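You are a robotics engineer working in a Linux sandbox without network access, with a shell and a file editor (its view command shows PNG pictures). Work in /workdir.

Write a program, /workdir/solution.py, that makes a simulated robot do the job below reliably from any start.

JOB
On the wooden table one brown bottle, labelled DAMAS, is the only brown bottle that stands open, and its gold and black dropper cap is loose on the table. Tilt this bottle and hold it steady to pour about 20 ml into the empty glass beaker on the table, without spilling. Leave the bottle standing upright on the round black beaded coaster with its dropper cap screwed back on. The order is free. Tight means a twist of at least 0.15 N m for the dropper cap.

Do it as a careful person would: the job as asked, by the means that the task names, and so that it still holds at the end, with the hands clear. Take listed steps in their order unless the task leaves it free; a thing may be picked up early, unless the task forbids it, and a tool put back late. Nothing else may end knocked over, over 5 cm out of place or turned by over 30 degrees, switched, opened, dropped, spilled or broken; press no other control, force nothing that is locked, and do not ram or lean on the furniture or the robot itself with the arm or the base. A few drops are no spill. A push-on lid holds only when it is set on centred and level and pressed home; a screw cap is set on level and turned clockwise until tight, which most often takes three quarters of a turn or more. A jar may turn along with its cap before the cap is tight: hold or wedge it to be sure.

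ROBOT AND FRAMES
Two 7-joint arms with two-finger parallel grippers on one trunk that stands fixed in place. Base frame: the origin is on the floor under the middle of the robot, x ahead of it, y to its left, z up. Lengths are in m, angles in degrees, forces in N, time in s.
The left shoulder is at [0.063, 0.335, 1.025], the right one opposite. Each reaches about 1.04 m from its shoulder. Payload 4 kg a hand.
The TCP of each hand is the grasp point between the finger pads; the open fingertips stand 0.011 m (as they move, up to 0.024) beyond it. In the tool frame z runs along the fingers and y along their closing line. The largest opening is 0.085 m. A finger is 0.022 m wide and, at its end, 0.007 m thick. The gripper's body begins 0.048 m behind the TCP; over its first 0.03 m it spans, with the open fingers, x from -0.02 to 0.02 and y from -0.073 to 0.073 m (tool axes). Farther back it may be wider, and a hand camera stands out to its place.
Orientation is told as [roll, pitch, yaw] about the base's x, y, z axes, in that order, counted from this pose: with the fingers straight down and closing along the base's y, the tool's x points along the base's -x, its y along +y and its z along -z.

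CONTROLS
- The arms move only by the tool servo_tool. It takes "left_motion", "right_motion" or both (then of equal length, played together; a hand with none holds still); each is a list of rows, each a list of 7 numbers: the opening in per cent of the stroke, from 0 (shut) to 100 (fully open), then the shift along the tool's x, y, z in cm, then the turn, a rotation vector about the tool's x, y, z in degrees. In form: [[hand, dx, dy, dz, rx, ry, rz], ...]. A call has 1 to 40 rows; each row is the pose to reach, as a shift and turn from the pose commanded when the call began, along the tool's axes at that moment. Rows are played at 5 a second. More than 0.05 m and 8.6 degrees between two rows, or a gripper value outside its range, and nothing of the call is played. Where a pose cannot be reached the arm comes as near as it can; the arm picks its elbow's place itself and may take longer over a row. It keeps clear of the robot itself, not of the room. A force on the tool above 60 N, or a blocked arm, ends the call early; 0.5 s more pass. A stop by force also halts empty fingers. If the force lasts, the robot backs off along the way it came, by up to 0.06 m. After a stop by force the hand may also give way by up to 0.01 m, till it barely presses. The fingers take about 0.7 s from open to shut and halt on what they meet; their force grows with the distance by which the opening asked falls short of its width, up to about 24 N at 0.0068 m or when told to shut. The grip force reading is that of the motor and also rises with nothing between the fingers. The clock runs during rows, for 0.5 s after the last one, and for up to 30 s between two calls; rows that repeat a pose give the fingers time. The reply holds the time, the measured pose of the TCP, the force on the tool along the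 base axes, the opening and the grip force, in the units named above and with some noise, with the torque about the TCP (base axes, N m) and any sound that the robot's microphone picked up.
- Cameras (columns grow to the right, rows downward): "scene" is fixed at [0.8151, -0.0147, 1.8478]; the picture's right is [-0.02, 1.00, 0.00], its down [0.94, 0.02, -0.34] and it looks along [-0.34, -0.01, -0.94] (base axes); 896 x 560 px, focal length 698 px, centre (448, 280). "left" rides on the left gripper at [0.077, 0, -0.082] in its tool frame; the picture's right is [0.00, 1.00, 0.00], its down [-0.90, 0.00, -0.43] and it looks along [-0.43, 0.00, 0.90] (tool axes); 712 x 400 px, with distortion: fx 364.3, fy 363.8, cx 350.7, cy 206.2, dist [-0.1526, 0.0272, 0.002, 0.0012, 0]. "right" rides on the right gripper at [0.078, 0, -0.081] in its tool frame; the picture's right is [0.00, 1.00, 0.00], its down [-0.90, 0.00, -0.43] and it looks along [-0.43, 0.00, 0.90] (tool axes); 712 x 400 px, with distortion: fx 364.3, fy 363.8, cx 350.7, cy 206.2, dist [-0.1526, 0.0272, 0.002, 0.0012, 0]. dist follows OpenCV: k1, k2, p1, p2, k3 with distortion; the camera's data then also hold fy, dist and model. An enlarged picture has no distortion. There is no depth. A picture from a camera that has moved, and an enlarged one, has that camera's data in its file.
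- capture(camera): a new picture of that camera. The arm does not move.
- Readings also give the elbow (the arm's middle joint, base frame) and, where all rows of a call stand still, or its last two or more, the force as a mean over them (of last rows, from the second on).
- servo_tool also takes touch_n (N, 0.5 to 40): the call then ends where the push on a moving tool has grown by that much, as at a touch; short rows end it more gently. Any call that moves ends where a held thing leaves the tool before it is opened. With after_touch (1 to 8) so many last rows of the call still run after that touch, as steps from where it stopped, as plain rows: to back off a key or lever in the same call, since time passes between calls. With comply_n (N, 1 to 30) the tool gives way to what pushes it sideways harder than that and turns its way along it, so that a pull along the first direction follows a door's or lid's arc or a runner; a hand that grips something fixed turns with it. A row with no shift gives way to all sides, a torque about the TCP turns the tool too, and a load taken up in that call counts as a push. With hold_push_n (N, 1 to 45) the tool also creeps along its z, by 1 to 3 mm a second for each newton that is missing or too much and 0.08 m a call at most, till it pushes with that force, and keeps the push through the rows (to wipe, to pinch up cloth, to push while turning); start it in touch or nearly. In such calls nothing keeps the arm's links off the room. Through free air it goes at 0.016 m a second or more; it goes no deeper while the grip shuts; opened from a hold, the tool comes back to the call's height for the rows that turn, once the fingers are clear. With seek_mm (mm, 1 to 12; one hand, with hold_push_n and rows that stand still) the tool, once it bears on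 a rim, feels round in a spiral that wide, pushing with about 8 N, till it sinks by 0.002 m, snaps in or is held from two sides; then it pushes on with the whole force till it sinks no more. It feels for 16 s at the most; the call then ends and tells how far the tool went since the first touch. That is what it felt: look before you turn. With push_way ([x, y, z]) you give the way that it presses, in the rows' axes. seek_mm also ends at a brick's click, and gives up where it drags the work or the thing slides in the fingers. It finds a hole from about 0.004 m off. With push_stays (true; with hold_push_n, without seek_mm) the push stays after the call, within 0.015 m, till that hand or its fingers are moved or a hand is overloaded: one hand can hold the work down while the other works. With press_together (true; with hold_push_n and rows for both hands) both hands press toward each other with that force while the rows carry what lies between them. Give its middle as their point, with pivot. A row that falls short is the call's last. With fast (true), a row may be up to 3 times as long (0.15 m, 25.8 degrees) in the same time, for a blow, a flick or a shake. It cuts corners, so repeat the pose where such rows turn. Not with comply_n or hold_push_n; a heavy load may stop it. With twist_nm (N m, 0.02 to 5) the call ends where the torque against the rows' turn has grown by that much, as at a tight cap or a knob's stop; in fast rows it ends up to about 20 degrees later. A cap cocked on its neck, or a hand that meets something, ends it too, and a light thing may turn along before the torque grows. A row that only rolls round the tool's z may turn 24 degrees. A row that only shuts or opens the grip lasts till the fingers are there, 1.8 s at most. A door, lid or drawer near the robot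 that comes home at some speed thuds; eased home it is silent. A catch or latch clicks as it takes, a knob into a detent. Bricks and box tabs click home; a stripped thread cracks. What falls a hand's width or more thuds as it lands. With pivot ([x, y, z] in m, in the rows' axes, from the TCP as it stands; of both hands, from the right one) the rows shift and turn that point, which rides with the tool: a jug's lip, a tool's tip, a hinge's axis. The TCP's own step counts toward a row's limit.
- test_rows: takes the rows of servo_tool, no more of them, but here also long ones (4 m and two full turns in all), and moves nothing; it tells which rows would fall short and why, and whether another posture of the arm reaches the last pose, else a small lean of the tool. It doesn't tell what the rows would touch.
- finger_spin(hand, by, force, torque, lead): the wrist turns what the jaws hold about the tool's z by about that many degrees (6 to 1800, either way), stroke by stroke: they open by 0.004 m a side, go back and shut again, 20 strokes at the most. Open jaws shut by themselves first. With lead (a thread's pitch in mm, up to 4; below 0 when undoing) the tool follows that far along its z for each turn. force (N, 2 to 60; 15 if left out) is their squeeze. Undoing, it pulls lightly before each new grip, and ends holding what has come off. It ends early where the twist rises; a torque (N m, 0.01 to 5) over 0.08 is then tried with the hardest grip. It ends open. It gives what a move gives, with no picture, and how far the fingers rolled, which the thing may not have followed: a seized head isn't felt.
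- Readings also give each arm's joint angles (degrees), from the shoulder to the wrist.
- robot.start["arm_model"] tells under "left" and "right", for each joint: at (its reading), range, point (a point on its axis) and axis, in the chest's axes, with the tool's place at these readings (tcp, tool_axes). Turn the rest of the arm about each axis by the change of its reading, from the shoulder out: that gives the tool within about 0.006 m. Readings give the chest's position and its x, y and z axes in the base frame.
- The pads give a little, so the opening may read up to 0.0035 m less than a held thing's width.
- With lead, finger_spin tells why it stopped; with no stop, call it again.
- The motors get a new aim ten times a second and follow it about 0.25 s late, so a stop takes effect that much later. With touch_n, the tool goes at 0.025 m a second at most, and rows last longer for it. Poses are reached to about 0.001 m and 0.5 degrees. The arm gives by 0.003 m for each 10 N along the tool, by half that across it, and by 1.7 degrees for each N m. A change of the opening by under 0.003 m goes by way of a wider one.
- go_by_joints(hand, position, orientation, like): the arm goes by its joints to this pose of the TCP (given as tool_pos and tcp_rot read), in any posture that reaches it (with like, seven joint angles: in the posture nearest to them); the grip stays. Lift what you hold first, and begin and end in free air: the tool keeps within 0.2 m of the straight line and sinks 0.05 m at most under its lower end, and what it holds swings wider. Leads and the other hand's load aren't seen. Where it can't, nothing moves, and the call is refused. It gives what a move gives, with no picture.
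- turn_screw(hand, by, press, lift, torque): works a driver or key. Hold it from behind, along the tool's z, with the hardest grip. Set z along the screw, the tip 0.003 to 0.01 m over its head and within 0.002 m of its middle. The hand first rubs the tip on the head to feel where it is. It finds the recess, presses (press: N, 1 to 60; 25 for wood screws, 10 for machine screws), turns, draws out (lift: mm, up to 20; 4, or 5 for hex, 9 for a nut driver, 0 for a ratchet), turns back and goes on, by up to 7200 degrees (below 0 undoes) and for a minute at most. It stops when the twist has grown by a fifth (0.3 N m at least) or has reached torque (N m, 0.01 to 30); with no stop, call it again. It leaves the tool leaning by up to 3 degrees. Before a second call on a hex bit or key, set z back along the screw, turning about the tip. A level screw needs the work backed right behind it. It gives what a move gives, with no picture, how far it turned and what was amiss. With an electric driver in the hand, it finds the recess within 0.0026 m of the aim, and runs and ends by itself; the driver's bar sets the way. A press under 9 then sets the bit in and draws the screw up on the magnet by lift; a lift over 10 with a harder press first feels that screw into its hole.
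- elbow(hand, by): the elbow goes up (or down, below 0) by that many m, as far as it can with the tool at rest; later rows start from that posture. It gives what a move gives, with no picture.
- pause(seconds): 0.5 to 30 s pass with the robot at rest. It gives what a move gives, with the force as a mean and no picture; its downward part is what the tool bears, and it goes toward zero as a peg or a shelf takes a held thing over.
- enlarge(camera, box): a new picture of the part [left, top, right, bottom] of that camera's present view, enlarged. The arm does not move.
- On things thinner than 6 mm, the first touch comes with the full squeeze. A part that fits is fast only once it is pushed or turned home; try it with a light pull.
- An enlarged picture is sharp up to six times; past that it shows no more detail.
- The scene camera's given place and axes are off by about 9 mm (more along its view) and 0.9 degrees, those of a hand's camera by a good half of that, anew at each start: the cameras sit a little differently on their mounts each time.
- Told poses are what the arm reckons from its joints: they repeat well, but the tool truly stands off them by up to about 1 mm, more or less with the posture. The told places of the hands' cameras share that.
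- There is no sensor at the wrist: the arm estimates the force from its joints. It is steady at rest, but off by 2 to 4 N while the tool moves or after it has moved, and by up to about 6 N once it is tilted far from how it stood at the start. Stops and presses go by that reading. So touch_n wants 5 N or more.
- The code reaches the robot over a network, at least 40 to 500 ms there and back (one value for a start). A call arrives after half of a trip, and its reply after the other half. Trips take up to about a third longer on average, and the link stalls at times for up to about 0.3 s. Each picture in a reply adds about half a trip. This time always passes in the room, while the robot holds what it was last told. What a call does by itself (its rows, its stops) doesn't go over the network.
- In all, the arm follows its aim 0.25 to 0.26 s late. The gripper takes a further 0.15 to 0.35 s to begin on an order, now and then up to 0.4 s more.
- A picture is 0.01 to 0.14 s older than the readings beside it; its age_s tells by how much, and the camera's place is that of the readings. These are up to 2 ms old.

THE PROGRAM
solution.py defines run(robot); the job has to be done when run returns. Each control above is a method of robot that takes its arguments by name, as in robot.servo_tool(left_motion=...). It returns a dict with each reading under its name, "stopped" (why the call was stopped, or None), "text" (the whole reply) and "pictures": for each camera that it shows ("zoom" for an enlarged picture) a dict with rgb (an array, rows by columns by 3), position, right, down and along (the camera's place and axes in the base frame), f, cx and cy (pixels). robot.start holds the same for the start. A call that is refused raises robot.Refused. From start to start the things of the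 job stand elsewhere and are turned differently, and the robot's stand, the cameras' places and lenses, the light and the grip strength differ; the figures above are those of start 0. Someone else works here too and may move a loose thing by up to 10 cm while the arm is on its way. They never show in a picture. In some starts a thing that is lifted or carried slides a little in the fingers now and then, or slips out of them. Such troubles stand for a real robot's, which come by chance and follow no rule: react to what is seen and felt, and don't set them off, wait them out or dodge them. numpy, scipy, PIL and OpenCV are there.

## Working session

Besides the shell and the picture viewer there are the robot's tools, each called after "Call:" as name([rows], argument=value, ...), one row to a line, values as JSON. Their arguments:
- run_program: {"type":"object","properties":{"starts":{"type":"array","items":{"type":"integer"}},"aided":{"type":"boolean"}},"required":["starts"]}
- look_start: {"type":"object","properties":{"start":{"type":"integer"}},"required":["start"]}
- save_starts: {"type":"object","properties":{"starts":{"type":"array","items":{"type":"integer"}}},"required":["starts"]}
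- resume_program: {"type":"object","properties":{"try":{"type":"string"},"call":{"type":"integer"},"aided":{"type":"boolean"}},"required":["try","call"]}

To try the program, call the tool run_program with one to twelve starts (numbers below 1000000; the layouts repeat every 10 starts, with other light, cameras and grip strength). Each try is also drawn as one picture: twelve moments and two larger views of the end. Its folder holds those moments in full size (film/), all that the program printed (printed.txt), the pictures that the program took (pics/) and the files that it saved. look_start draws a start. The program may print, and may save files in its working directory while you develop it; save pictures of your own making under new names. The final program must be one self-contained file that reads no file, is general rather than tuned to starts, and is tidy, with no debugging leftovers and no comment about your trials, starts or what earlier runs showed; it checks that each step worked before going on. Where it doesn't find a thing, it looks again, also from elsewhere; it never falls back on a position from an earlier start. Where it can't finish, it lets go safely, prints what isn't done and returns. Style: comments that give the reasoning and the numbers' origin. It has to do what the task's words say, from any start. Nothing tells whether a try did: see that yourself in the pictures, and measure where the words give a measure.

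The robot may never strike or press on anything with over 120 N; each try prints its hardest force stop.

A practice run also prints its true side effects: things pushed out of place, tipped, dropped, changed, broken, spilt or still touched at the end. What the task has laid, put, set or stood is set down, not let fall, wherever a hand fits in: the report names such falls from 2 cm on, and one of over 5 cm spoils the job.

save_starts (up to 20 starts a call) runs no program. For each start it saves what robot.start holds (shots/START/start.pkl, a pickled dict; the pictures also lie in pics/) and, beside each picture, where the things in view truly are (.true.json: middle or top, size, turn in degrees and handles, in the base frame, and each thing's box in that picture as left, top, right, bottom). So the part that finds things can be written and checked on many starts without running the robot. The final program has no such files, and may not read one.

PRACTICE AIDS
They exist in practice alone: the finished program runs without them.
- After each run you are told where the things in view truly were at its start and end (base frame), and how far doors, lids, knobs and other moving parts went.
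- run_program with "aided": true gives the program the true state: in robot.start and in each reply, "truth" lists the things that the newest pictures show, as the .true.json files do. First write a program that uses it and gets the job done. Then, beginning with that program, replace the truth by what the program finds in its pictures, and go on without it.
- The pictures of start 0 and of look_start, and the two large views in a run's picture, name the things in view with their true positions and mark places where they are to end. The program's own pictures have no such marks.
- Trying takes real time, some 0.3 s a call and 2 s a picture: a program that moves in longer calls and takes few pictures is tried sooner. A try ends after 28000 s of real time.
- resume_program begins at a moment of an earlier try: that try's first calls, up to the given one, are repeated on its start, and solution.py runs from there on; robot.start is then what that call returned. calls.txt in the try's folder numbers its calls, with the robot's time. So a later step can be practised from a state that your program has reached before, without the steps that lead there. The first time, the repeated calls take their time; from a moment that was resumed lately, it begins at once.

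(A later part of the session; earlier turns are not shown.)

Call:
run_program(starts=[10,14,15,16,17,18,19,23], aided=true)

```text
start 10: the program ran to its end; ended at 292 s after 152 calls; force stops 0; side effects: none; picture: runs/013_start10/film.png
truly, at the start (base frame, m): dropper bottle middle [0.77, 0.05, 1.003], turned -90.0 degrees; glass beaker middle [0.679, -0.158, 0.977], turned -172.0 degrees; beaded black coaster middle [0.601, -0.026, 0.951], turned 81.0 degrees; dropper cap middle [0.676, 0.11, 0.955], turned -90.0 degrees
truly, at the end (base frame, m): dropper bottle middle [0.603, -0.025, 1.01], turned -75.0 degrees; glass beaker middle [0.679, -0.158, 0.977], turned -172.0 degrees; beaded black coaster middle [0.601, -0.026, 0.951], turned 81.0 degrees; dropper cap middle [0.603, -0.025, 1.031], turned 44.0 degrees; short plastic pipette middle [0.833, -0.244, 0.945], turned 16.0 degrees; long glass funnel middle [0.915, -0.151, 1.043], turned -90.0 degrees; small glass funnel middle [0.925, -0.089, 0.985], turned -90.0 degrees; short plastic pipette middle [0.876, -0.247, 0.945], turned 6.0 degrees
39, 0.53]] at [0.6407 0.1093 0.9544]  cpu 0.53
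  [94 157s] sight left cap True err [ 0.8 -0.7 -0.6] sup [[0.76, 0.75, 0.36, 0.69], [0.76, 0.75, 0.36, 0.69], [0.25, 0.14, 0.05, 0.03]] at [0.64   0.1094 0.9544]  cpu 0.67
  [105 179s] sight right bottle True err [-1.1  0.7  0.5] sup [[0.98, 0.72, 0.61], [0.98, 0.72, 0.61], [0.98, 0.72, 0.61]] at [0.5999 0.2507 0.94  ]  cpu 0.11
  [107 181s] sight right bottle True err [-1.3  0.2  0.5] sup [[0.8, 0.71, 0.55], [0.8, 0.71, 0.55], [0.8, 0.71, 0.55]] at [0.5997 0.2502 0.94  ]  cpu 0.15
  [110 187s] check_load right bottle True err [-1.   0.6 -0.4] sup [[0.65, 0.67, 0.48], [0.65, 0.67, 0.47], [0.65, 0.68, 0.46]] at [0.6    0.2506 0.9401] lean 0.0/0 cpu 0.45
  [111 187s] check_load left cap True err [ 1.5 -0.   0.5] sup [[0.65, 0.32, 0.67, 0.75], [0.65, 0.32, 0.67, 0.75], [0.56, 0.33, 0.73, 0.73]] at [0.5274 0.3029 1.1883] lean 0.1/0 cpu 0.34
  [113 187s] sight left bottle True err [ 2.1 -0.6 -0.5] sup [[0.52, 0.79, 0.44], [0.52, 0.8, 0.44], [0.52, 0.79, 0.44]] at [0.6031 0.2494 0.94  ]  cpu 0.12
  [118 197s] check_load left cap True err [ 3.1 -0.9  1. ] sup [[0.64, 0.33, 0.69, 0.11], [0.64, 0.33, 0.7, 0.11], [0.48, 0.56, 0.47, 0.16]] at [0.6043 0.2486 1.0928] lean 1.5/0 cpu 0.32
  [120 197s] sight left bottle True err [ 1.4 -0.4 -0.5] sup [[0.42, 0.55, 0.15], [0.42, 0.55, 0.15], [0.42, 0.55, 0.17]] at [0.6024 0.2496 0.94  ]  cpu 0.19
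   stop 126 stopped in row 12 (left hand): the force on the tool changed by as much as was asked; the commanded pose now l
collar at 0.1253
== screw_cap after call 128, t=207, wall=620
   stop 134 the twist at the wrist rose to the torque asked for
360.0 the twist at the wrist rose to the torque asked for
== shelve_bottle after call 137, t=262, wall=803
  [141 274s] note {'coaster': array([ 4. ,  3. , -0.6]), 'beaker': array([-1. ,  1. , -0.6])}
  [143 276s] check_load right bottle True err [-0.9 -0.2  0.9] sup [[0.07, 0.73, 0.48], [0.12, 0.35, 0.15], [0.3, 0.1, 0.14]] at [0.5991 0.2498 0.9754] lean 0.0/0 cpu 0.55
  [145 281s] sight left coaster True err [ 1.3  0.7 -0.6] sup [[0.36], [0.36], [0.36]] at [ 0.6023 -0.0253  0.9399]  cpu 0.06
  [146 281s] check_load right bottle True err [-1.   0.1  0.5] sup [[0.05, 0.77, 0.38], [0.06, 0.32, 0.18], [0.05, 0.77, 0.4]] at [ 0.6048 -0.0229  0.975 ] lean 0.1/0 cpu 0.56
   stop 148 stopped in row 8 (right hand): the force on the tool changed by as much as was asked; the commanded pose now l
== end after call 152, t=292, wall=897, began 19:15:31

start 14: the program ran to its end; ended at 250 s after 144 calls; force stops 0; side effects: none; picture: runs/013_start14/film.png
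truly, at the start (base frame, m): dropper bottle middle [0.676, 0.074, 1.003], turned -27.0 degrees; glass beaker middle [0.86, -0.05, 0.977], turned -90.0 degrees; beaded black coaster middle [0.683, -0.062, 0.951], turned -72.0 degrees
truly, at the end (base frame, m): dropper bottle middle [0.683, -0.061, 1.01], turned -28.0 degrees; glass beaker middle [0.86, -0.05, 0.977], turned -90.0 degrees; beaded black coaster middle [0.683, -0.062, 0.951], turned -72.0 degrees; dropper cap middle [0.683, -0.061, 1.031], turned 41.0 degrees; short plastic pipette middle [0.883, -0.194, 0.945], turned 16.0 degrees; short plastic pipette middle [0.926, -0.197, 0.945], turned 6.0 degrees; long glass funnel middle [0.965, -0.101, 1.043], turned -90.0 degrees; small glass funnel middle [0.975, -0.039, 0.985], turned -90.0 degrees
5, 0.35, 0.54], [0.19, 0.28, 0.01, 0.02]] at [0.6901 0.1601 0.954 ]  cpu 0.57
  [86 128s] sight left cap True err [-0.5  0.2 -1. ] sup [[0.78, 0.73, 0.25, 0.57], [0.78, 0.73, 0.25, 0.57], [0.11, 0.11, 0.1, 0.02]] at [0.6897 0.1602 0.954 ]  cpu 0.80
  [97 148s] sight right bottle True err [-3.6  1.2  1.1] sup [[0.8, 0.71, 0.65], [0.8, 0.71, 0.65], [0.8, 0.73, 0.65]] at [0.6374 0.2862 0.9406]  cpu 0.11
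  [99 149s] sight right bottle True err [-3.3  1.6  1.1] sup [[0.73, 0.72, 0.54], [0.73, 0.73, 0.54], [0.73, 0.73, 0.54]] at [0.6377 0.2866 0.9406]  cpu 0.15
  [102 154s] check_load right bottle True err [-2.4  2.1 -0.5] sup [[0.6, 0.67, 0.39], [0.6, 0.67, 0.39], [0.59, 0.68, 0.35]] at [0.6386 0.2871 0.94  ] lean 0.0/0 cpu 0.48
  [103 154s] check_load left cap True err [ 1.4 -0.5 -0. ] sup [[0.71, 0.38, 0.57, 0.57], [0.69, 0.38, 0.57, 0.57], [0.71, 0.38, 0.57, 0.57]] at [0.5648 0.3386 1.1888] lean 0.8/0 cpu 0.36
  [105 154s] sight left bottle True err [ 0.5 -0.4  0.1] sup [[0.4, 0.69, 0.47], [0.4, 0.69, 0.49], [0.41, 0.69, 0.49]] at [0.6415 0.2846 0.9406]  cpu 0.12
  [110 162s] check_load left cap True err [ 2.7 -0.4  0.2] sup [[0.7, 0.43, 0.84, 0.12], [0.72, 0.41, 0.82, 0.12], [0.69, 0.42, 0.73, 0.12]] at [0.6415 0.2845 1.093 ] lean 0.4/1 cpu 0.35
  [112 162s] sight left bottle True err [ 0.4 -0.3  0.1] sup [[0.76, 0.73, 0.48], [0.76, 0.73, 0.52], [0.77, 0.74, 0.52]] at [0.6414 0.2847 0.9406]  cpu 0.20
   stop 118 stopped in row 12 (left hand): the force on the tool changed by as much as was asked; the commanded pose now l
collar at 0.1250
== screw_cap after call 120, t=169, wall=544
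   stop 126 the twist at the wrist rose to the torque asked for
368.0 the twist at the wrist rose to the torque asked for
== shelve_bottle after call 129, t=222, wall=654
  [133 233s] note {'coaster': array([-1.,  4., -1.]), 'beaker': 'missing'}
  [135 235s] check_load right bottle True err [-2.4  1.8  0.6] sup [[0.05, 0.7, 0.34], [0.07, 0.36, 0.2], [0.1, 0.5, 0.27]] at [0.6375 0.2868 0.9751] lean 0.0/0 cpu 0.60
  [137 240s] sight left coaster True err [-1.6  1.6 -1. ] sup [[0.4], [0.4], [0.4]] at [ 0.6814 -0.0604  0.9395]  cpu 0.07
  [138 240s] check_load right bottle True err [-1.3  1.7  0. ] sup [[0.03, 0.73, 0.42], [0.1, 0.33, 0.2], [0.04, 0.74, 0.42]] at [ 0.6826 -0.0585  0.9745] lean 0.2/0 cpu 0.59
   stop 140 stopped in row 8 (right hand): the force on the tool changed by as much as was asked; the commanded pose now l
== end after call 144, t=250, wall=715, began 19:15:32

start 15: the program ran to its end; ended at 221 s after 175 calls; force stops 0; side effects: essence damas is still touched; essence damas/cap is still touched; picture: runs/013_start15/film.png
truly, at the start (base frame, m): dropper bottle middle [0.638, 0.15, 1.003], turned -19.0 degrees; glass beaker middle [0.647, -0.253, 0.977], turned -175.0 degrees; beaded black coaster middle [0.682, -0.127, 0.951], turned -90.0 degrees; dropper cap middle [0.677, 0.06, 0.955], turned -90.0 degrees
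truly, at the end (base frame, m): dropper bottle middle [0.6, 0.25, 1.004], turned 45.0 degrees; glass beaker middle [0.647, -0.253, 0.977], turned -175.0 degrees; beaded black coaster middle [0.682, -0.127, 0.951], turned -90.0 degrees; dropper cap middle [0.522, 0.304, 1.152], turned 54.0 degrees; long plastic pipette middle [0.775, 0.246, 0.947], turned -177.0 degrees; short plastic pipette middle [0.8, 0.181, 0.945], turned 178.0 degrees; small glass funnel middle [0.856, 0.116, 0.985], turned -90.0 degrees; long glass funnel middle [0.925, 0.113, 1.045], turned -90.0 degrees
 0.87, 0.16], [0.47, 0.21, 0.92, 0.15]] at [0.6007 0.2488 1.0919] lean 1.1/0 cpu 0.34
  [131 179s] sight left bottle True err [-0.5 -0.4  0.4] sup [[0.79, 0.56, 0.4], [0.29, 0.24, 0.13], [0.79, 0.56, 0.4]] at [0.5995 0.2496 0.9399]  cpu 0.17
   stop 137 stopped in row 7 (left hand): the force on the tool changed by as much as was asked; the commanded pose now li
collar at 0.1364
  [140 188s] check_load left cap True err [ 1.8 -1.3 -0.8] sup [[0.31, 0.24, 0.79, 0.71], [0.31, 0.24, 0.8, 0.71], [0.39, 0.22, 0.68, 0.74]] at [0.5254 0.3013 1.189 ] lean 1.2/1 cpu 0.31
  [142 188s] sight left bottle True err [-0.5 -0.3  0.4] sup [[0.48, 0.66, 0.41], [0.48, 0.66, 0.42], [0.48, 0.66, 0.41]] at [0.5995 0.2497 0.9399]  cpu 0.12
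  [147 195s] check_load left cap True err [ 2.8 -2.6 -0.8] sup [[0.33, 0.29, 0.86, 0.13], [0.33, 0.29, 0.86, 0.14], [0.31, 0.32, 0.79, 0.14]] at [0.601 0.249 1.093] lean 1.6/0 cpu 0.33
  [149 195s] sight left bottle True err [-0.1 -0.7  0.4] sup [[0.78, 0.5, 0.39], [0.26, 0.13, 0.3], [0.78, 0.51, 0.39]] at [0.5999 0.2493 0.9399]  cpu 0.19
   stop 155 stopped in row 7 (left hand): the force on the tool changed by as much as was asked; the commanded pose now li
collar at 0.1372
  [158 204s] check_load left cap True err [ 0.9 -1.5 -0.2] sup [[0.29, 0.19, 0.8, 0.7], [0.29, 0.19, 0.8, 0.7], [0.37, 0.27, 0.68, 0.76]] at [0.5255 0.3019 1.1886] lean 1.4/2 cpu 0.34
  [160 204s] sight left bottle True err [-0.3 -0.8  0.4] sup [[0.48, 0.58, 0.33], [0.48, 0.58, 0.33], [0.48, 0.58, 0.33]] at [0.5997 0.2492 0.9399]  cpu 0.12
  [165 212s] check_load left cap True err [ 3.1 -3.  -0.9] sup [[0.39, 0.27, 0.91, 0.15], [0.43, 0.27, 0.93, 0.14], [0.35, 0.18, 0.96, 0.13]] at [0.6023 0.2482 1.0919] lean 1.3/0 cpu 0.34
  [167 212s] sight left bottle True err [-0.4 -0.3  0.4] sup [[0.71, 0.55, 0.41], [0.1, 0.14, 0.31], [0.71, 0.55, 0.41]] at [0.5996 0.2497 0.9399]  cpu 0.20
   stop 173 stopped in row 7 (left hand): the force on the tool changed by as much as was asked; the commanded pose now li
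collar at 0.1373
Traceback (most recent call last):
  File "solution.py", line 1173, in run
    try: _plain_run(spy)
         ~~~~~~~~~~^^^^^
  File "solution.py", line 1086, in run
    step()
    ~~~~^^
  File "solution.py", line 1170, in g
    return m0(self,*a,**k)
  File "solution.py", line 1038, in fit_cap
    raise Unfinished("the cap doesn't go onto the neck")
<run_path>.Unfinished: the cap doesn't go onto the neck

== end after call 175, t=221, wall=708, began 19:15:32

start 16: the program ran to its end; ended at 267 s after 152 calls; force stops 0; side effects: none; picture: runs/013_start16/film.png
truly, at the start (base frame, m): dropper bottle middle [0.634, 0.081, 1.003], turned -47.0 degrees; glass beaker middle [0.81, -0.05, 0.977], turned -90.0 degrees; beaded black coaster middle [0.602, -0.064, 0.951], turned 2.0 degrees; dropper cap middle [0.677, 0.16, 0.955], turned -90.0 degrees
truly, at the end (base frame, m): dropper bottle middle [0.603, -0.063, 1.01], turned -51.0 degrees; glass beaker middle [0.81, -0.05, 0.977], turned -90.0 degrees; beaded black coaster middle [0.602, -0.064, 0.951], turned 2.0 degrees; dropper cap middle [0.603, -0.063, 1.032], turned 47.0 degrees; short plastic pipette middle [0.833, -0.194, 0.945], turned 16.0 degrees; short plastic pipette middle [0.876, -0.197, 0.945], turned 6.0 degrees; long glass funnel middle [0.915, -0.101, 1.043], turned -90.0 degrees; small glass funnel middle [0.925, -0.039, 0.985], turned -90.0 degrees
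78, 0.27, 0.56]] at [0.64   0.16   0.9543]  cpu 0.55
  [94 140s] sight left cap True err [-1.1 -0.1 -0.7] sup [[0.78, 0.67, 0.39, 0.67], [0.78, 0.67, 0.39, 0.67], [0.12, 0.17, 0.28, 0.04]] at [0.6391 0.1599 0.9543]  cpu 0.77
  [105 161s] sight right bottle True err [-0.   1.   0.1] sup [[0.94, 0.71, 0.63], [0.94, 0.71, 0.63], [0.94, 0.71, 0.63]] at [0.601  0.281  0.9396]  cpu 0.10
  [107 163s] sight right bottle True err [-0.5  0.6  0.1] sup [[0.89, 0.65, 0.53], [0.89, 0.65, 0.53], [0.89, 0.65, 0.53]] at [0.6005 0.2806 0.9396]  cpu 0.15
  [110 168s] check_load right bottle True err [-0.3  0.3  0.3] sup [[0.69, 0.67, 0.54], [0.69, 0.67, 0.54], [0.7, 0.65, 0.56]] at [0.6007 0.2803 0.9398] lean 0.0/0 cpu 0.45
  [111 168s] check_load left cap True err [ 1.5 -0.9  0.3] sup [[0.39, 0.28, 0.7, 0.64], [0.39, 0.28, 0.7, 0.64], [0.65, 0.26, 0.61, 0.63]] at [0.5271 0.3315 1.187 ] lean 0.9/0 cpu 0.30
  [113 168s] sight left bottle True err [ 1.  -0.9  0.1] sup [[0.56, 0.78, 0.4], [0.56, 0.78, 0.4], [0.56, 0.78, 0.4]] at [0.602  0.2791 0.9396]  cpu 0.11
  [118 176s] check_load left cap True err [ 1.9 -1.8 -1. ] sup [[0.61, 0.26, 0.85, 0.1], [0.63, 0.26, 0.85, 0.11], [0.41, 0.25, 0.86, 0.12]] at [0.6029 0.2782 1.0918] lean 0.1/1 cpu 0.30
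  [120 176s] sight left bottle True err [ 0.3 -0.4  0.1] sup [[0.7, 0.6, 0.47], [0.7, 0.58, 0.47], [0.7, 0.6, 0.47]] at [0.6013 0.2796 0.9396]  cpu 0.17
   stop 126 stopped in row 13 (left hand): the force on the tool changed by as much as was asked; the commanded pose now l
collar at 0.1245
== screw_cap after call 128, t=184, wall=647
   stop 134 the twist at the wrist rose to the torque asked for
360.0 the twist at the wrist rose to the torque asked for
== shelve_bottle after call 137, t=238, wall=826
  [141 250s] note {'coaster': array([ 7. ,  2. , -0.7]), 'beaker': array([-2. ,  1. , -0.7])}
  [143 252s] check_load right bottle True err [-0.2 -0.9 -0. ] sup [[0.05, 0.74, 0.5], [0.05, 0.73, 0.5], [0.04, 0.74, 0.52]] at [0.5988 0.2791 0.9755] lean 0.0/0 cpu 0.50
  [145 257s] sight left coaster True err [-0.1  1.1 -0.7] sup [[0.43], [0.42], [0.42]] at [ 0.6019 -0.0629  0.9398]  cpu 0.06
  [146 257s] check_load right bottle True err [-0.6 -0.8  0.2] sup [[0.06, 0.75, 0.46], [0.05, 0.75, 0.47], [0.05, 0.74, 0.45]] at [ 0.6104 -0.0618  0.9737] lean 0.0/0 cpu 0.49
   stop 148 stopped in row 8 (right hand): the force on the tool changed by as much as was asked; the commanded pose now l
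== end after call 152, t=267, wall=926, began 19:14:13

start 17: the program ran to its end; ended at 151 s after 80 calls; force stops 0; side effects: essence damas is still touched; picture: runs/013_start17/film.png
truly, at the start (base frame, m): dropper bottle middle [0.82, 0.05, 1.003], turned -90.0 degrees; glass beaker middle [0.86, -0.1, 0.977], turned -90.0 degrees; beaded black coaster middle [0.678, -0.088, 0.951], turned 8.0 degrees; dropper cap middle [0.727, 0.11, 0.955], turned -90.0 degrees
truly, at the end (base frame, m): dropper bottle middle [0.854, -0.187, 1.091], turned -116.0 degrees; glass beaker middle [0.86, -0.1, 0.977], turned -90.0 degrees; beaded black coaster middle [0.678, -0.088, 0.951], turned 8.0 degrees; long glass funnel middle [0.965, -0.151, 1.043], turned -90.0 degrees; short plastic pipette middle [0.883, -0.244, 0.945], turned 16.0 degrees; short plastic pipette middle [0.926, -0.247, 0.945], turned 6.0 degrees; small glass funnel middle [0.975, -0.089, 0.985], turned -90.0 degrees; plastic measuring cylinder middle [1.085, -0.09, 1.04], turned 90.0 degrees; diploma card middle [1.085, -0.262, 0.94], turned -2.0 degrees; small measuring cylinder middle [1.135, -0.133, 1.004], turned 30.0 degrees; glass measuring cylinder middle [1.185, -0.111, 1.07], turned 96.0 degrees; dropper cap middle [0.727, 0.11, 0.955], turned -90.0 degrees; small glass funnel middle [0.906, 0.166, 0.985], turned -90.0 degrees; long glass funnel middle [0.975, 0.163, 1.045], turned -90.0 degrees
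t bottle True err [-1.6  0.4  0.7] sup [[0.63, 0.77, 0.58], [0.63, 0.77, 0.58], [0.63, 0.77, 0.58]] at [0.8184 0.0504 0.9402]  cpu 0.16
  [12 30s] sight right bottle True err [-1.9 -0.1  0.7] sup [[0.38, 0.72, 0.59], [0.38, 0.72, 0.59], [0.38, 0.72, 0.59]] at [0.8181 0.0499 0.9402]  cpu 0.18
  [15 36s] check_load right bottle True err [-0.7  0.5 -0.4] sup [[0.48, 0.6, 0.36], [0.48, 0.61, 0.36], [0.52, 0.52, 0.21]] at [0.8193 0.0505 0.9391] lean 0.0/0 cpu 0.54
  [17 40s] check_load right bottle True err [ 0.7  2.1 -1.2] sup [[0.06, 0.08, 0.13], [0.26, 0.64, 0.23], [0.06, 0.42, 0.43]] at [0.8209 0.052  0.9563] lean 0.2/0 cpu 0.53
  [21 49s] beaker True [-0.3  0.1 -0.3] [0.417 0.205 0.213] [ 0.8597 -0.0999  0.9419]
  [22 49s] check_load right bottle True err [ 1.1  0.8 -2.4] sup [[0.31, 0.69, 0.2], [0.31, 0.69, 0.2], [0.07, 0.36, 0.39]] at [ 0.8551 -0.1859  1.0241] lean 0.3/0 cpu 0.41
  [24 56s] check_load right bottle True err [ 1.4 -0.7 -2.1] sup [[0.44, 0.56, 0.2], [0.43, 0.56, 0.2], [0.05, 0.39, 0.37]] at [ 0.8593 -0.2366  1.0282] lean 68.1/68 cpu 0.42
  [26 56s] beaker True [-0.1 -1.2 -0.3] [0.365 0.2   0.206] [ 0.8599 -0.1012  0.9424]
tilt 79.5 t 61.4: 2.7 ml 0.048
tilt 81.0 t 64.2: 2.7 ml 0.046
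tilt 82.5 t 67.0: 2.7 ml 0.046
tilt 84.0 t 69.8: 2.7 ml 0.047
tilt 84.0 t 72.6: 2.7 ml 0.047
tilt 84.0 t 75.4: 2.7 ml 0.048
tilt 84.0 t 78.3: 2.3 ml 0.048
tilt 85.5 t 81.3: 3.1 ml 0.059
tilt 85.5 t 84.0: 2.3 ml 0.068
tilt 85.5 t 86.9: 2.3 ml 0.069
tilt 85.5 t 89.8: 2.3 ml 0.068
tilt 87.0 t 92.6: 3.8 ml 0.042
tilt 87.0 t 95.4: 11.7 ml 0.045
tilt 87.0 t 98.2: 12.0 ml 0.058
tilt 87.0 t 101.0: 10.9 ml 0.144
tilt 88.5 t 103.9: 16.7 ml 0.044
tilt 88.5 t 106.6: 18.8 ml 0.097
tilt 88.5 t 109.4: 18.8 ml 0.104
tilt 88.5 t 112.3: 17.8 ml 0.118
tilt 90.0 t 115.1: 24.9 ml 0.13
tilt 90.0 t 118.0: 29.6 ml 0.142
tilt 90.0 t 120.9: 30.3 ml 0.141
tilt 90.0 t 123.9: 27.5 ml 0.125
The beaker holds about 28.2 ml.
== park_bottle after call 76, t=135, wall=558
  [80 150s] note {'cap': array([ -4.6, -16.2,  -0.3])}
Traceback (most recent call last):
  File "solution.py", line 1173, in run
    try: _plain_run(spy)
         ~~~~~~~~~~^^^^^
  File "solution.py", line 1086, in run
    step()
    ~~~~^^
  File "solution.py", line 1170, in g
    return m0(self,*a,**k)
  File "solution.py", line 973, in park_bottle
    raise Unfinished("no room on the table to cap the bottle")
<run_path>.Unfinished: no room on the table to cap the bottle

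== end after call 80, t=150, wall=591, began 19:14:13

start 18: the program ran to its end; ended at 297 s after 170 calls; force stops 0; side effects: none; picture: runs/013_start18/film.png
truly, at the start (base frame, m): dropper bottle middle [0.82, 0.05, 1.003], turned -90.0 degrees; glass beaker middle [0.716, -0.202, 0.977], turned -65.0 degrees; beaded black coaster middle [0.66, -0.061, 0.951], turned 70.0 degrees; dropper cap middle [0.727, 0.11, 0.955], turned -90.0 degrees
truly, at the end (base frame, m): dropper bottle middle [0.658, -0.06, 1.01], turned -79.0 degrees; glass beaker middle [0.716, -0.202, 0.977], turned -65.0 degrees; beaded black coaster middle [0.66, -0.061, 0.951], turned 70.0 degrees; dropper cap middle [0.658, -0.06, 1.031], turned 15.0 degrees; short plastic pipette middle [0.883, -0.244, 0.945], turned 16.0 degrees; long glass funnel middle [0.965, -0.151, 1.043], turned -90.0 degrees; short plastic pipette middle [0.926, -0.247, 0.945], turned 6.0 degrees; small glass funnel middle [0.975, -0.089, 0.985], turned -90.0 degrees
.62, 0.32, 0.79, 0.8]] at [0.5691 0.3    1.1887] lean 0.7/0 cpu 0.32
  [113 171s] sight left bottle True err [ 0.3 -1.2  1. ] sup [[0.51, 0.84, 0.56], [0.51, 0.82, 0.58], [0.51, 0.84, 0.58]] at [0.6413 0.2498 0.9405]  cpu 0.12
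  [118 179s] check_load left cap True err [ 3.4 -2.4  0. ] sup [[0.67, 0.36, 0.81, 0.15], [0.67, 0.36, 0.81, 0.15], [0.67, 0.34, 0.79, 0.15]] at [0.6423 0.2501 1.0938] lean 1.9/1 cpu 0.31
  [120 179s] sight left bottle True err [-0.  -0.6  1. ] sup [[0.8, 0.77, 0.47], [0.8, 0.77, 0.47], [0.8, 0.77, 0.48]] at [0.641  0.2504 0.9405]  cpu 0.18
   stop 126 stopped in row 6 (left hand): the force on the tool changed by as much as was asked; the commanded pose now li
collar at 0.1376
  [129 189s] check_load left cap True err [ 1.7 -0.7 -0.1] sup [[0.43, 0.35, 0.65, 0.73], [0.44, 0.35, 0.69, 0.73], [0.45, 0.22, 0.58, 0.73]] at [0.5665 0.3029 1.1897] lean 1.4/3 cpu 0.34
  [131 189s] sight left bottle True err [ 0.6 -1.4  1. ] sup [[0.37, 0.83, 0.57], [0.37, 0.83, 0.58], [0.37, 0.83, 0.58]] at [0.6416 0.2496 0.9405]  cpu 0.12
  [136 198s] check_load left cap True err [ 1.4 -2.1  0. ] sup [[0.58, 0.3, 0.71, 0.15], [0.6, 0.3, 0.7, 0.15], [0.58, 0.21, 0.63, 0.16]] at [0.6423 0.249  1.0928] lean 0.2/1 cpu 0.34
  [138 198s] sight left bottle True err [ 0.1 -1.   1. ] sup [[0.84, 0.74, 0.39], [0.84, 0.74, 0.39], [0.84, 0.74, 0.39]] at [0.6411 0.25   0.9405]  cpu 0.19
   stop 144 stopped in row 10 (left hand): the force on the tool changed by as much as was asked; the commanded pose now l
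collar at 0.1251
== screw_cap after call 146, t=205, wall=711
   stop 152 the twist at the wrist rose to the torque asked for
373.0 the twist at the wrist rose to the torque asked for
== shelve_bottle after call 155, t=267, wall=854
  [159 279s] note {'coaster': array([-1. ,  2. , -0.2]), 'beaker': array([-2. ,  1. , -0.2])}
  [161 282s] check_load right bottle True err [-0.6 -1.   0.4] sup [[0.04, 0.67, 0.48], [0.0, 0.35, 0.2], [0.13, 0.5, 0.33]] at [0.6404 0.2499 0.9759] lean 0.1/0 cpu 0.54
  [163 286s] sight left coaster True err [-2.9  0.4 -0.2] sup [[0.36], [0.36], [0.36]] at [ 0.6571 -0.0606  0.9403]  cpu 0.06
  [164 286s] check_load right bottle True err [-1.  -0.5  1.2] sup [[0.04, 0.71, 0.38], [0.04, 0.71, 0.37], [0.04, 0.74, 0.43]] at [ 0.6579 -0.0586  0.9757] lean 0.1/0 cpu 0.51
   stop 166 stopped in row 8 (right hand): the force on the tool changed by as much as was asked; the commanded pose now l
== end after call 170, t=296, wall=918, began 19:14:09

start 19: the program ran to its end; ended at 275 s after 152 calls; force stops 0; side effects: none; picture: runs/013_start19/film.png
truly, at the start (base frame, m): dropper bottle middle [0.688, 0.051, 1.003], turned -159.0 degrees; glass beaker middle [0.86, -0.1, 0.977], turned -90.0 degrees; beaded black coaster middle [0.673, -0.1, 0.951], turned 6.0 degrees; dropper cap middle [0.727, 0.11, 0.955], turned -90.0 degrees
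truly, at the end (base frame, m): dropper bottle middle [0.673, -0.099, 1.01], turned 164.0 degrees; glass beaker middle [0.86, -0.1, 0.977], turned -90.0 degrees; beaded black coaster middle [0.673, -0.1, 0.951], turned 6.0 degrees; dropper cap middle [0.673, -0.099, 1.031], turned 32.0 degrees; short plastic pipette middle [0.883, -0.244, 0.945], turned 16.0 degrees; short plastic pipette middle [0.926, -0.247, 0.945], turned 6.0 degrees; long glass funnel middle [0.965, -0.151, 1.043], turned -90.0 degrees; small glass funnel middle [0.975, -0.089, 0.985], turned -90.0 degrees
.31, 0.14, 0.05, 0.02]] at [0.6889 0.1096 0.9539]  cpu 0.50
  [94 146s] sight left cap True err [-1.3 -0.7 -1.1] sup [[0.76, 0.88, 0.29, 0.65], [0.76, 0.88, 0.29, 0.65], [0.12, 0.22, 0.25, 0.06]] at [0.6889 0.1093 0.9539]  cpu 0.67
  [105 167s] sight right bottle True err [-0.9 -0.5  0.4] sup [[0.47, 0.56, 0.65], [0.47, 0.56, 0.65], [0.47, 0.56, 0.65]] at [0.6471 0.2465 0.9399]  cpu 0.10
  [107 169s] sight right bottle True err [-0.9 -0.4  0.4] sup [[0.54, 0.55, 0.58], [0.54, 0.55, 0.59], [0.54, 0.55, 0.58]] at [0.6471 0.2466 0.9399]  cpu 0.15
  [110 174s] check_load right bottle True err [-0.  -0.1 -1.1] sup [[0.7, 0.52, 0.48], [0.68, 0.52, 0.48], [0.69, 0.52, 0.55]] at [0.648  0.2469 0.9394] lean 0.0/0 cpu 0.46
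  [111 174s] check_load left cap True err [ 1.2 -1.3  0.2] sup [[0.63, 0.34, 0.79, 0.74], [0.63, 0.34, 0.79, 0.74], [0.66, 0.34, 0.69, 0.74]] at [0.5749 0.2987 1.188 ] lean 0.4/0 cpu 0.32
  [113 174s] sight left bottle True err [ 1.1 -1.3 -0.6] sup [[0.4, 0.82, 0.47], [0.4, 0.82, 0.47], [0.4, 0.82, 0.47]] at [0.6491 0.2457 0.9399]  cpu 0.11
  [118 183s] check_load left cap True err [ 0.4 -1.8  0.3] sup [[0.68, 0.41, 0.68, 0.13], [0.7, 0.41, 0.77, 0.14], [0.67, 0.42, 0.69, 0.13]] at [0.6484 0.2451 1.0921] lean 1.5/1 cpu 0.31
  [120 183s] sight left bottle True err [ 0.7 -1.2 -0.6] sup [[0.88, 0.65, 0.41], [0.88, 0.65, 0.41], [0.88, 0.66, 0.41]] at [0.6487 0.2458 0.9399]  cpu 0.18
   stop 126 stopped in row 12 (left hand): the force on the tool changed by as much as was asked; the commanded pose now l
collar at 0.1250
== screw_cap after call 128, t=191, wall=639
   stop 134 the twist at the wrist rose to the torque asked for
375.0 the twist at the wrist rose to the torque asked for
== shelve_bottle after call 137, t=245, wall=817
  [141 258s] note {'coaster': array([ 0. ,  3. , -1.1]), 'beaker': 'missing'}
  [143 260s] check_load right bottle True err [-0.3  0.2  0.4] sup [[0.06, 0.47, 0.52], [0.12, 0.21, 0.13], [0.28, 0.07, 0.25]] at [0.6466 0.2453 0.9749] lean 0.1/0 cpu 0.55
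  [145 265s] sight left coaster True err [-1.1  0.5 -1.1] sup [[0.43], [0.4], [0.43]] at [ 0.6719 -0.0995  0.9394]  cpu 0.06
  [146 265s] check_load right bottle False err [ 0.2 -0.2  0.4] sup [[0.03, 0.39, 0.42], [0.03, 0.38, 0.42], [0.05, 0.21, 0.24]] at [ 0.673  -0.0972  0.9749] lean 0.1/0 cpu 0.58
   stop 148 stopped in row 7 (right hand): the force on the tool changed by as much as was asked; the commanded pose now l
== end after call 152, t=275, wall=918, began 19:15:31

start 23: the program ran to its end; ended at 261 s after 152 calls; force stops 0; side effects: none; picture: runs/013_start23/film.png
truly, at the start (base frame, m): dropper bottle middle [0.77, 0.05, 1.003], turned -90.0 degrees; glass beaker middle [0.81, -0.1, 0.977], turned -90.0 degrees; beaded black coaster middle [0.633, -0.05, 0.951], turned 84.0 degrees; dropper cap middle [0.677, 0.11, 0.955], turned -90.0 degrees
truly, at the end (base frame, m): dropper bottle middle [0.634, -0.048, 1.01], turned -79.0 degrees; glass beaker middle [0.81, -0.1, 0.977], turned -90.0 degrees; beaded black coaster middle [0.633, -0.05, 0.951], turned 84.0 degrees; dropper cap middle [0.634, -0.048, 1.031], turned 10.0 degrees; short plastic pipette middle [0.833, -0.244, 0.945], turned 16.0 degrees; long glass funnel middle [0.915, -0.151, 1.043], turned -90.0 degrees; short plastic pipette middle [0.876, -0.247, 0.945], turned 6.0 degrees; small glass funnel middle [0.925, -0.089, 0.985], turned -90.0 degrees; small glass funnel middle [0.856, 0.166, 0.985], turned -90.0 degrees
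0.24, 0.45]] at [0.6399 0.1101 0.9549]  cpu 0.51
  [94 135s] sight left cap True err [-0.9 -0.4 -0.1] sup [[0.79, 0.68, 0.26, 0.58], [0.79, 0.68, 0.26, 0.58], [0.21, 0.17, 0.06, 0.04]] at [0.6393 0.1096 0.9549]  cpu 0.76
  [105 155s] sight right bottle True err [-0.7  0.3  0.9] sup [[0.91, 0.68, 0.58], [0.91, 0.68, 0.58], [0.91, 0.68, 0.58]] at [0.6003 0.2503 0.9404]  cpu 0.10
  [107 157s] sight right bottle True err [-0.4  0.4  0.9] sup [[0.89, 0.64, 0.53], [0.89, 0.64, 0.53], [0.89, 0.64, 0.53]] at [0.6006 0.2504 0.9404]  cpu 0.14
  [110 162s] check_load right bottle True err [-0.5 -0.   1.1] sup [[0.61, 0.65, 0.43], [0.61, 0.65, 0.43], [0.61, 0.64, 0.43]] at [0.6005 0.25   0.9406] lean 0.0/0 cpu 0.42
  [111 162s] check_load left cap True err [ 1.1 -0.6 -0. ] sup [[0.77, 0.23, 0.48, 0.57], [0.78, 0.23, 0.48, 0.57], [0.73, 0.19, 0.53, 0.6]] at [0.5268 0.3016 1.1888] lean 0.4/0 cpu 0.32
  [113 162s] sight left bottle True err [ 0.7 -0.3  0.9] sup [[0.49, 0.85, 0.47], [0.49, 0.85, 0.47], [0.49, 0.84, 0.44]] at [0.6017 0.2497 0.9404]  cpu 0.11
  [118 170s] check_load left cap True err [ 2.8 -1.2 -0.5] sup [[0.69, 0.26, 0.49, 0.1], [0.69, 0.29, 0.49, 0.1], [0.71, 0.26, 0.54, 0.11]] at [0.6033 0.2491 1.0923] lean 0.9/0 cpu 0.31
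  [120 170s] sight left bottle True err [0.2 0.2 0.9] sup [[0.7, 0.81, 0.33], [0.7, 0.81, 0.34], [0.7, 0.81, 0.32]] at [0.6012 0.2502 0.9404]  cpu 0.18
   stop 126 stopped in row 10 (left hand): the force on the tool changed by as much as was asked; the commanded pose now l
collar at 0.1253
== screw_cap after call 128, t=177, wall=639
   stop 134 the twist at the wrist rose to the torque asked for
382.0 the twist at the wrist rose to the torque asked for
== shelve_bottle after call 137, t=231, wall=763
  [141 244s] note {'coaster': array([ 0. ,  3. , -0.1]), 'beaker': array([-2. ,  1. , -0.1])}
  [143 246s] check_load right bottle True err [-0.1  0.3  0.8] sup [[0.05, 0.67, 0.45], [0.01, 0.32, 0.14], [0.11, 0.5, 0.27]] at [0.5999 0.2503 0.9763] lean 0.0/0 cpu 0.54
  [145 251s] sight left coaster True err [ 0.2  1.6 -0.1] sup [[0.44], [0.45], [0.44]] at [ 0.6332 -0.0484  0.9404]  cpu 0.06
  [146 251s] check_load right bottle True err [-0.9 -0.1  0.7] sup [[0.05, 0.68, 0.37], [0.06, 0.68, 0.37], [0.06, 0.74, 0.33]] at [ 0.6334 -0.0471  0.9752] lean 0.3/0 cpu 0.50
   stop 148 stopped in row 8 (right hand): the force on the tool changed by as much as was asked; the commanded pose now l
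== end after call 152, t=261, wall=827, began 19:14:12
```

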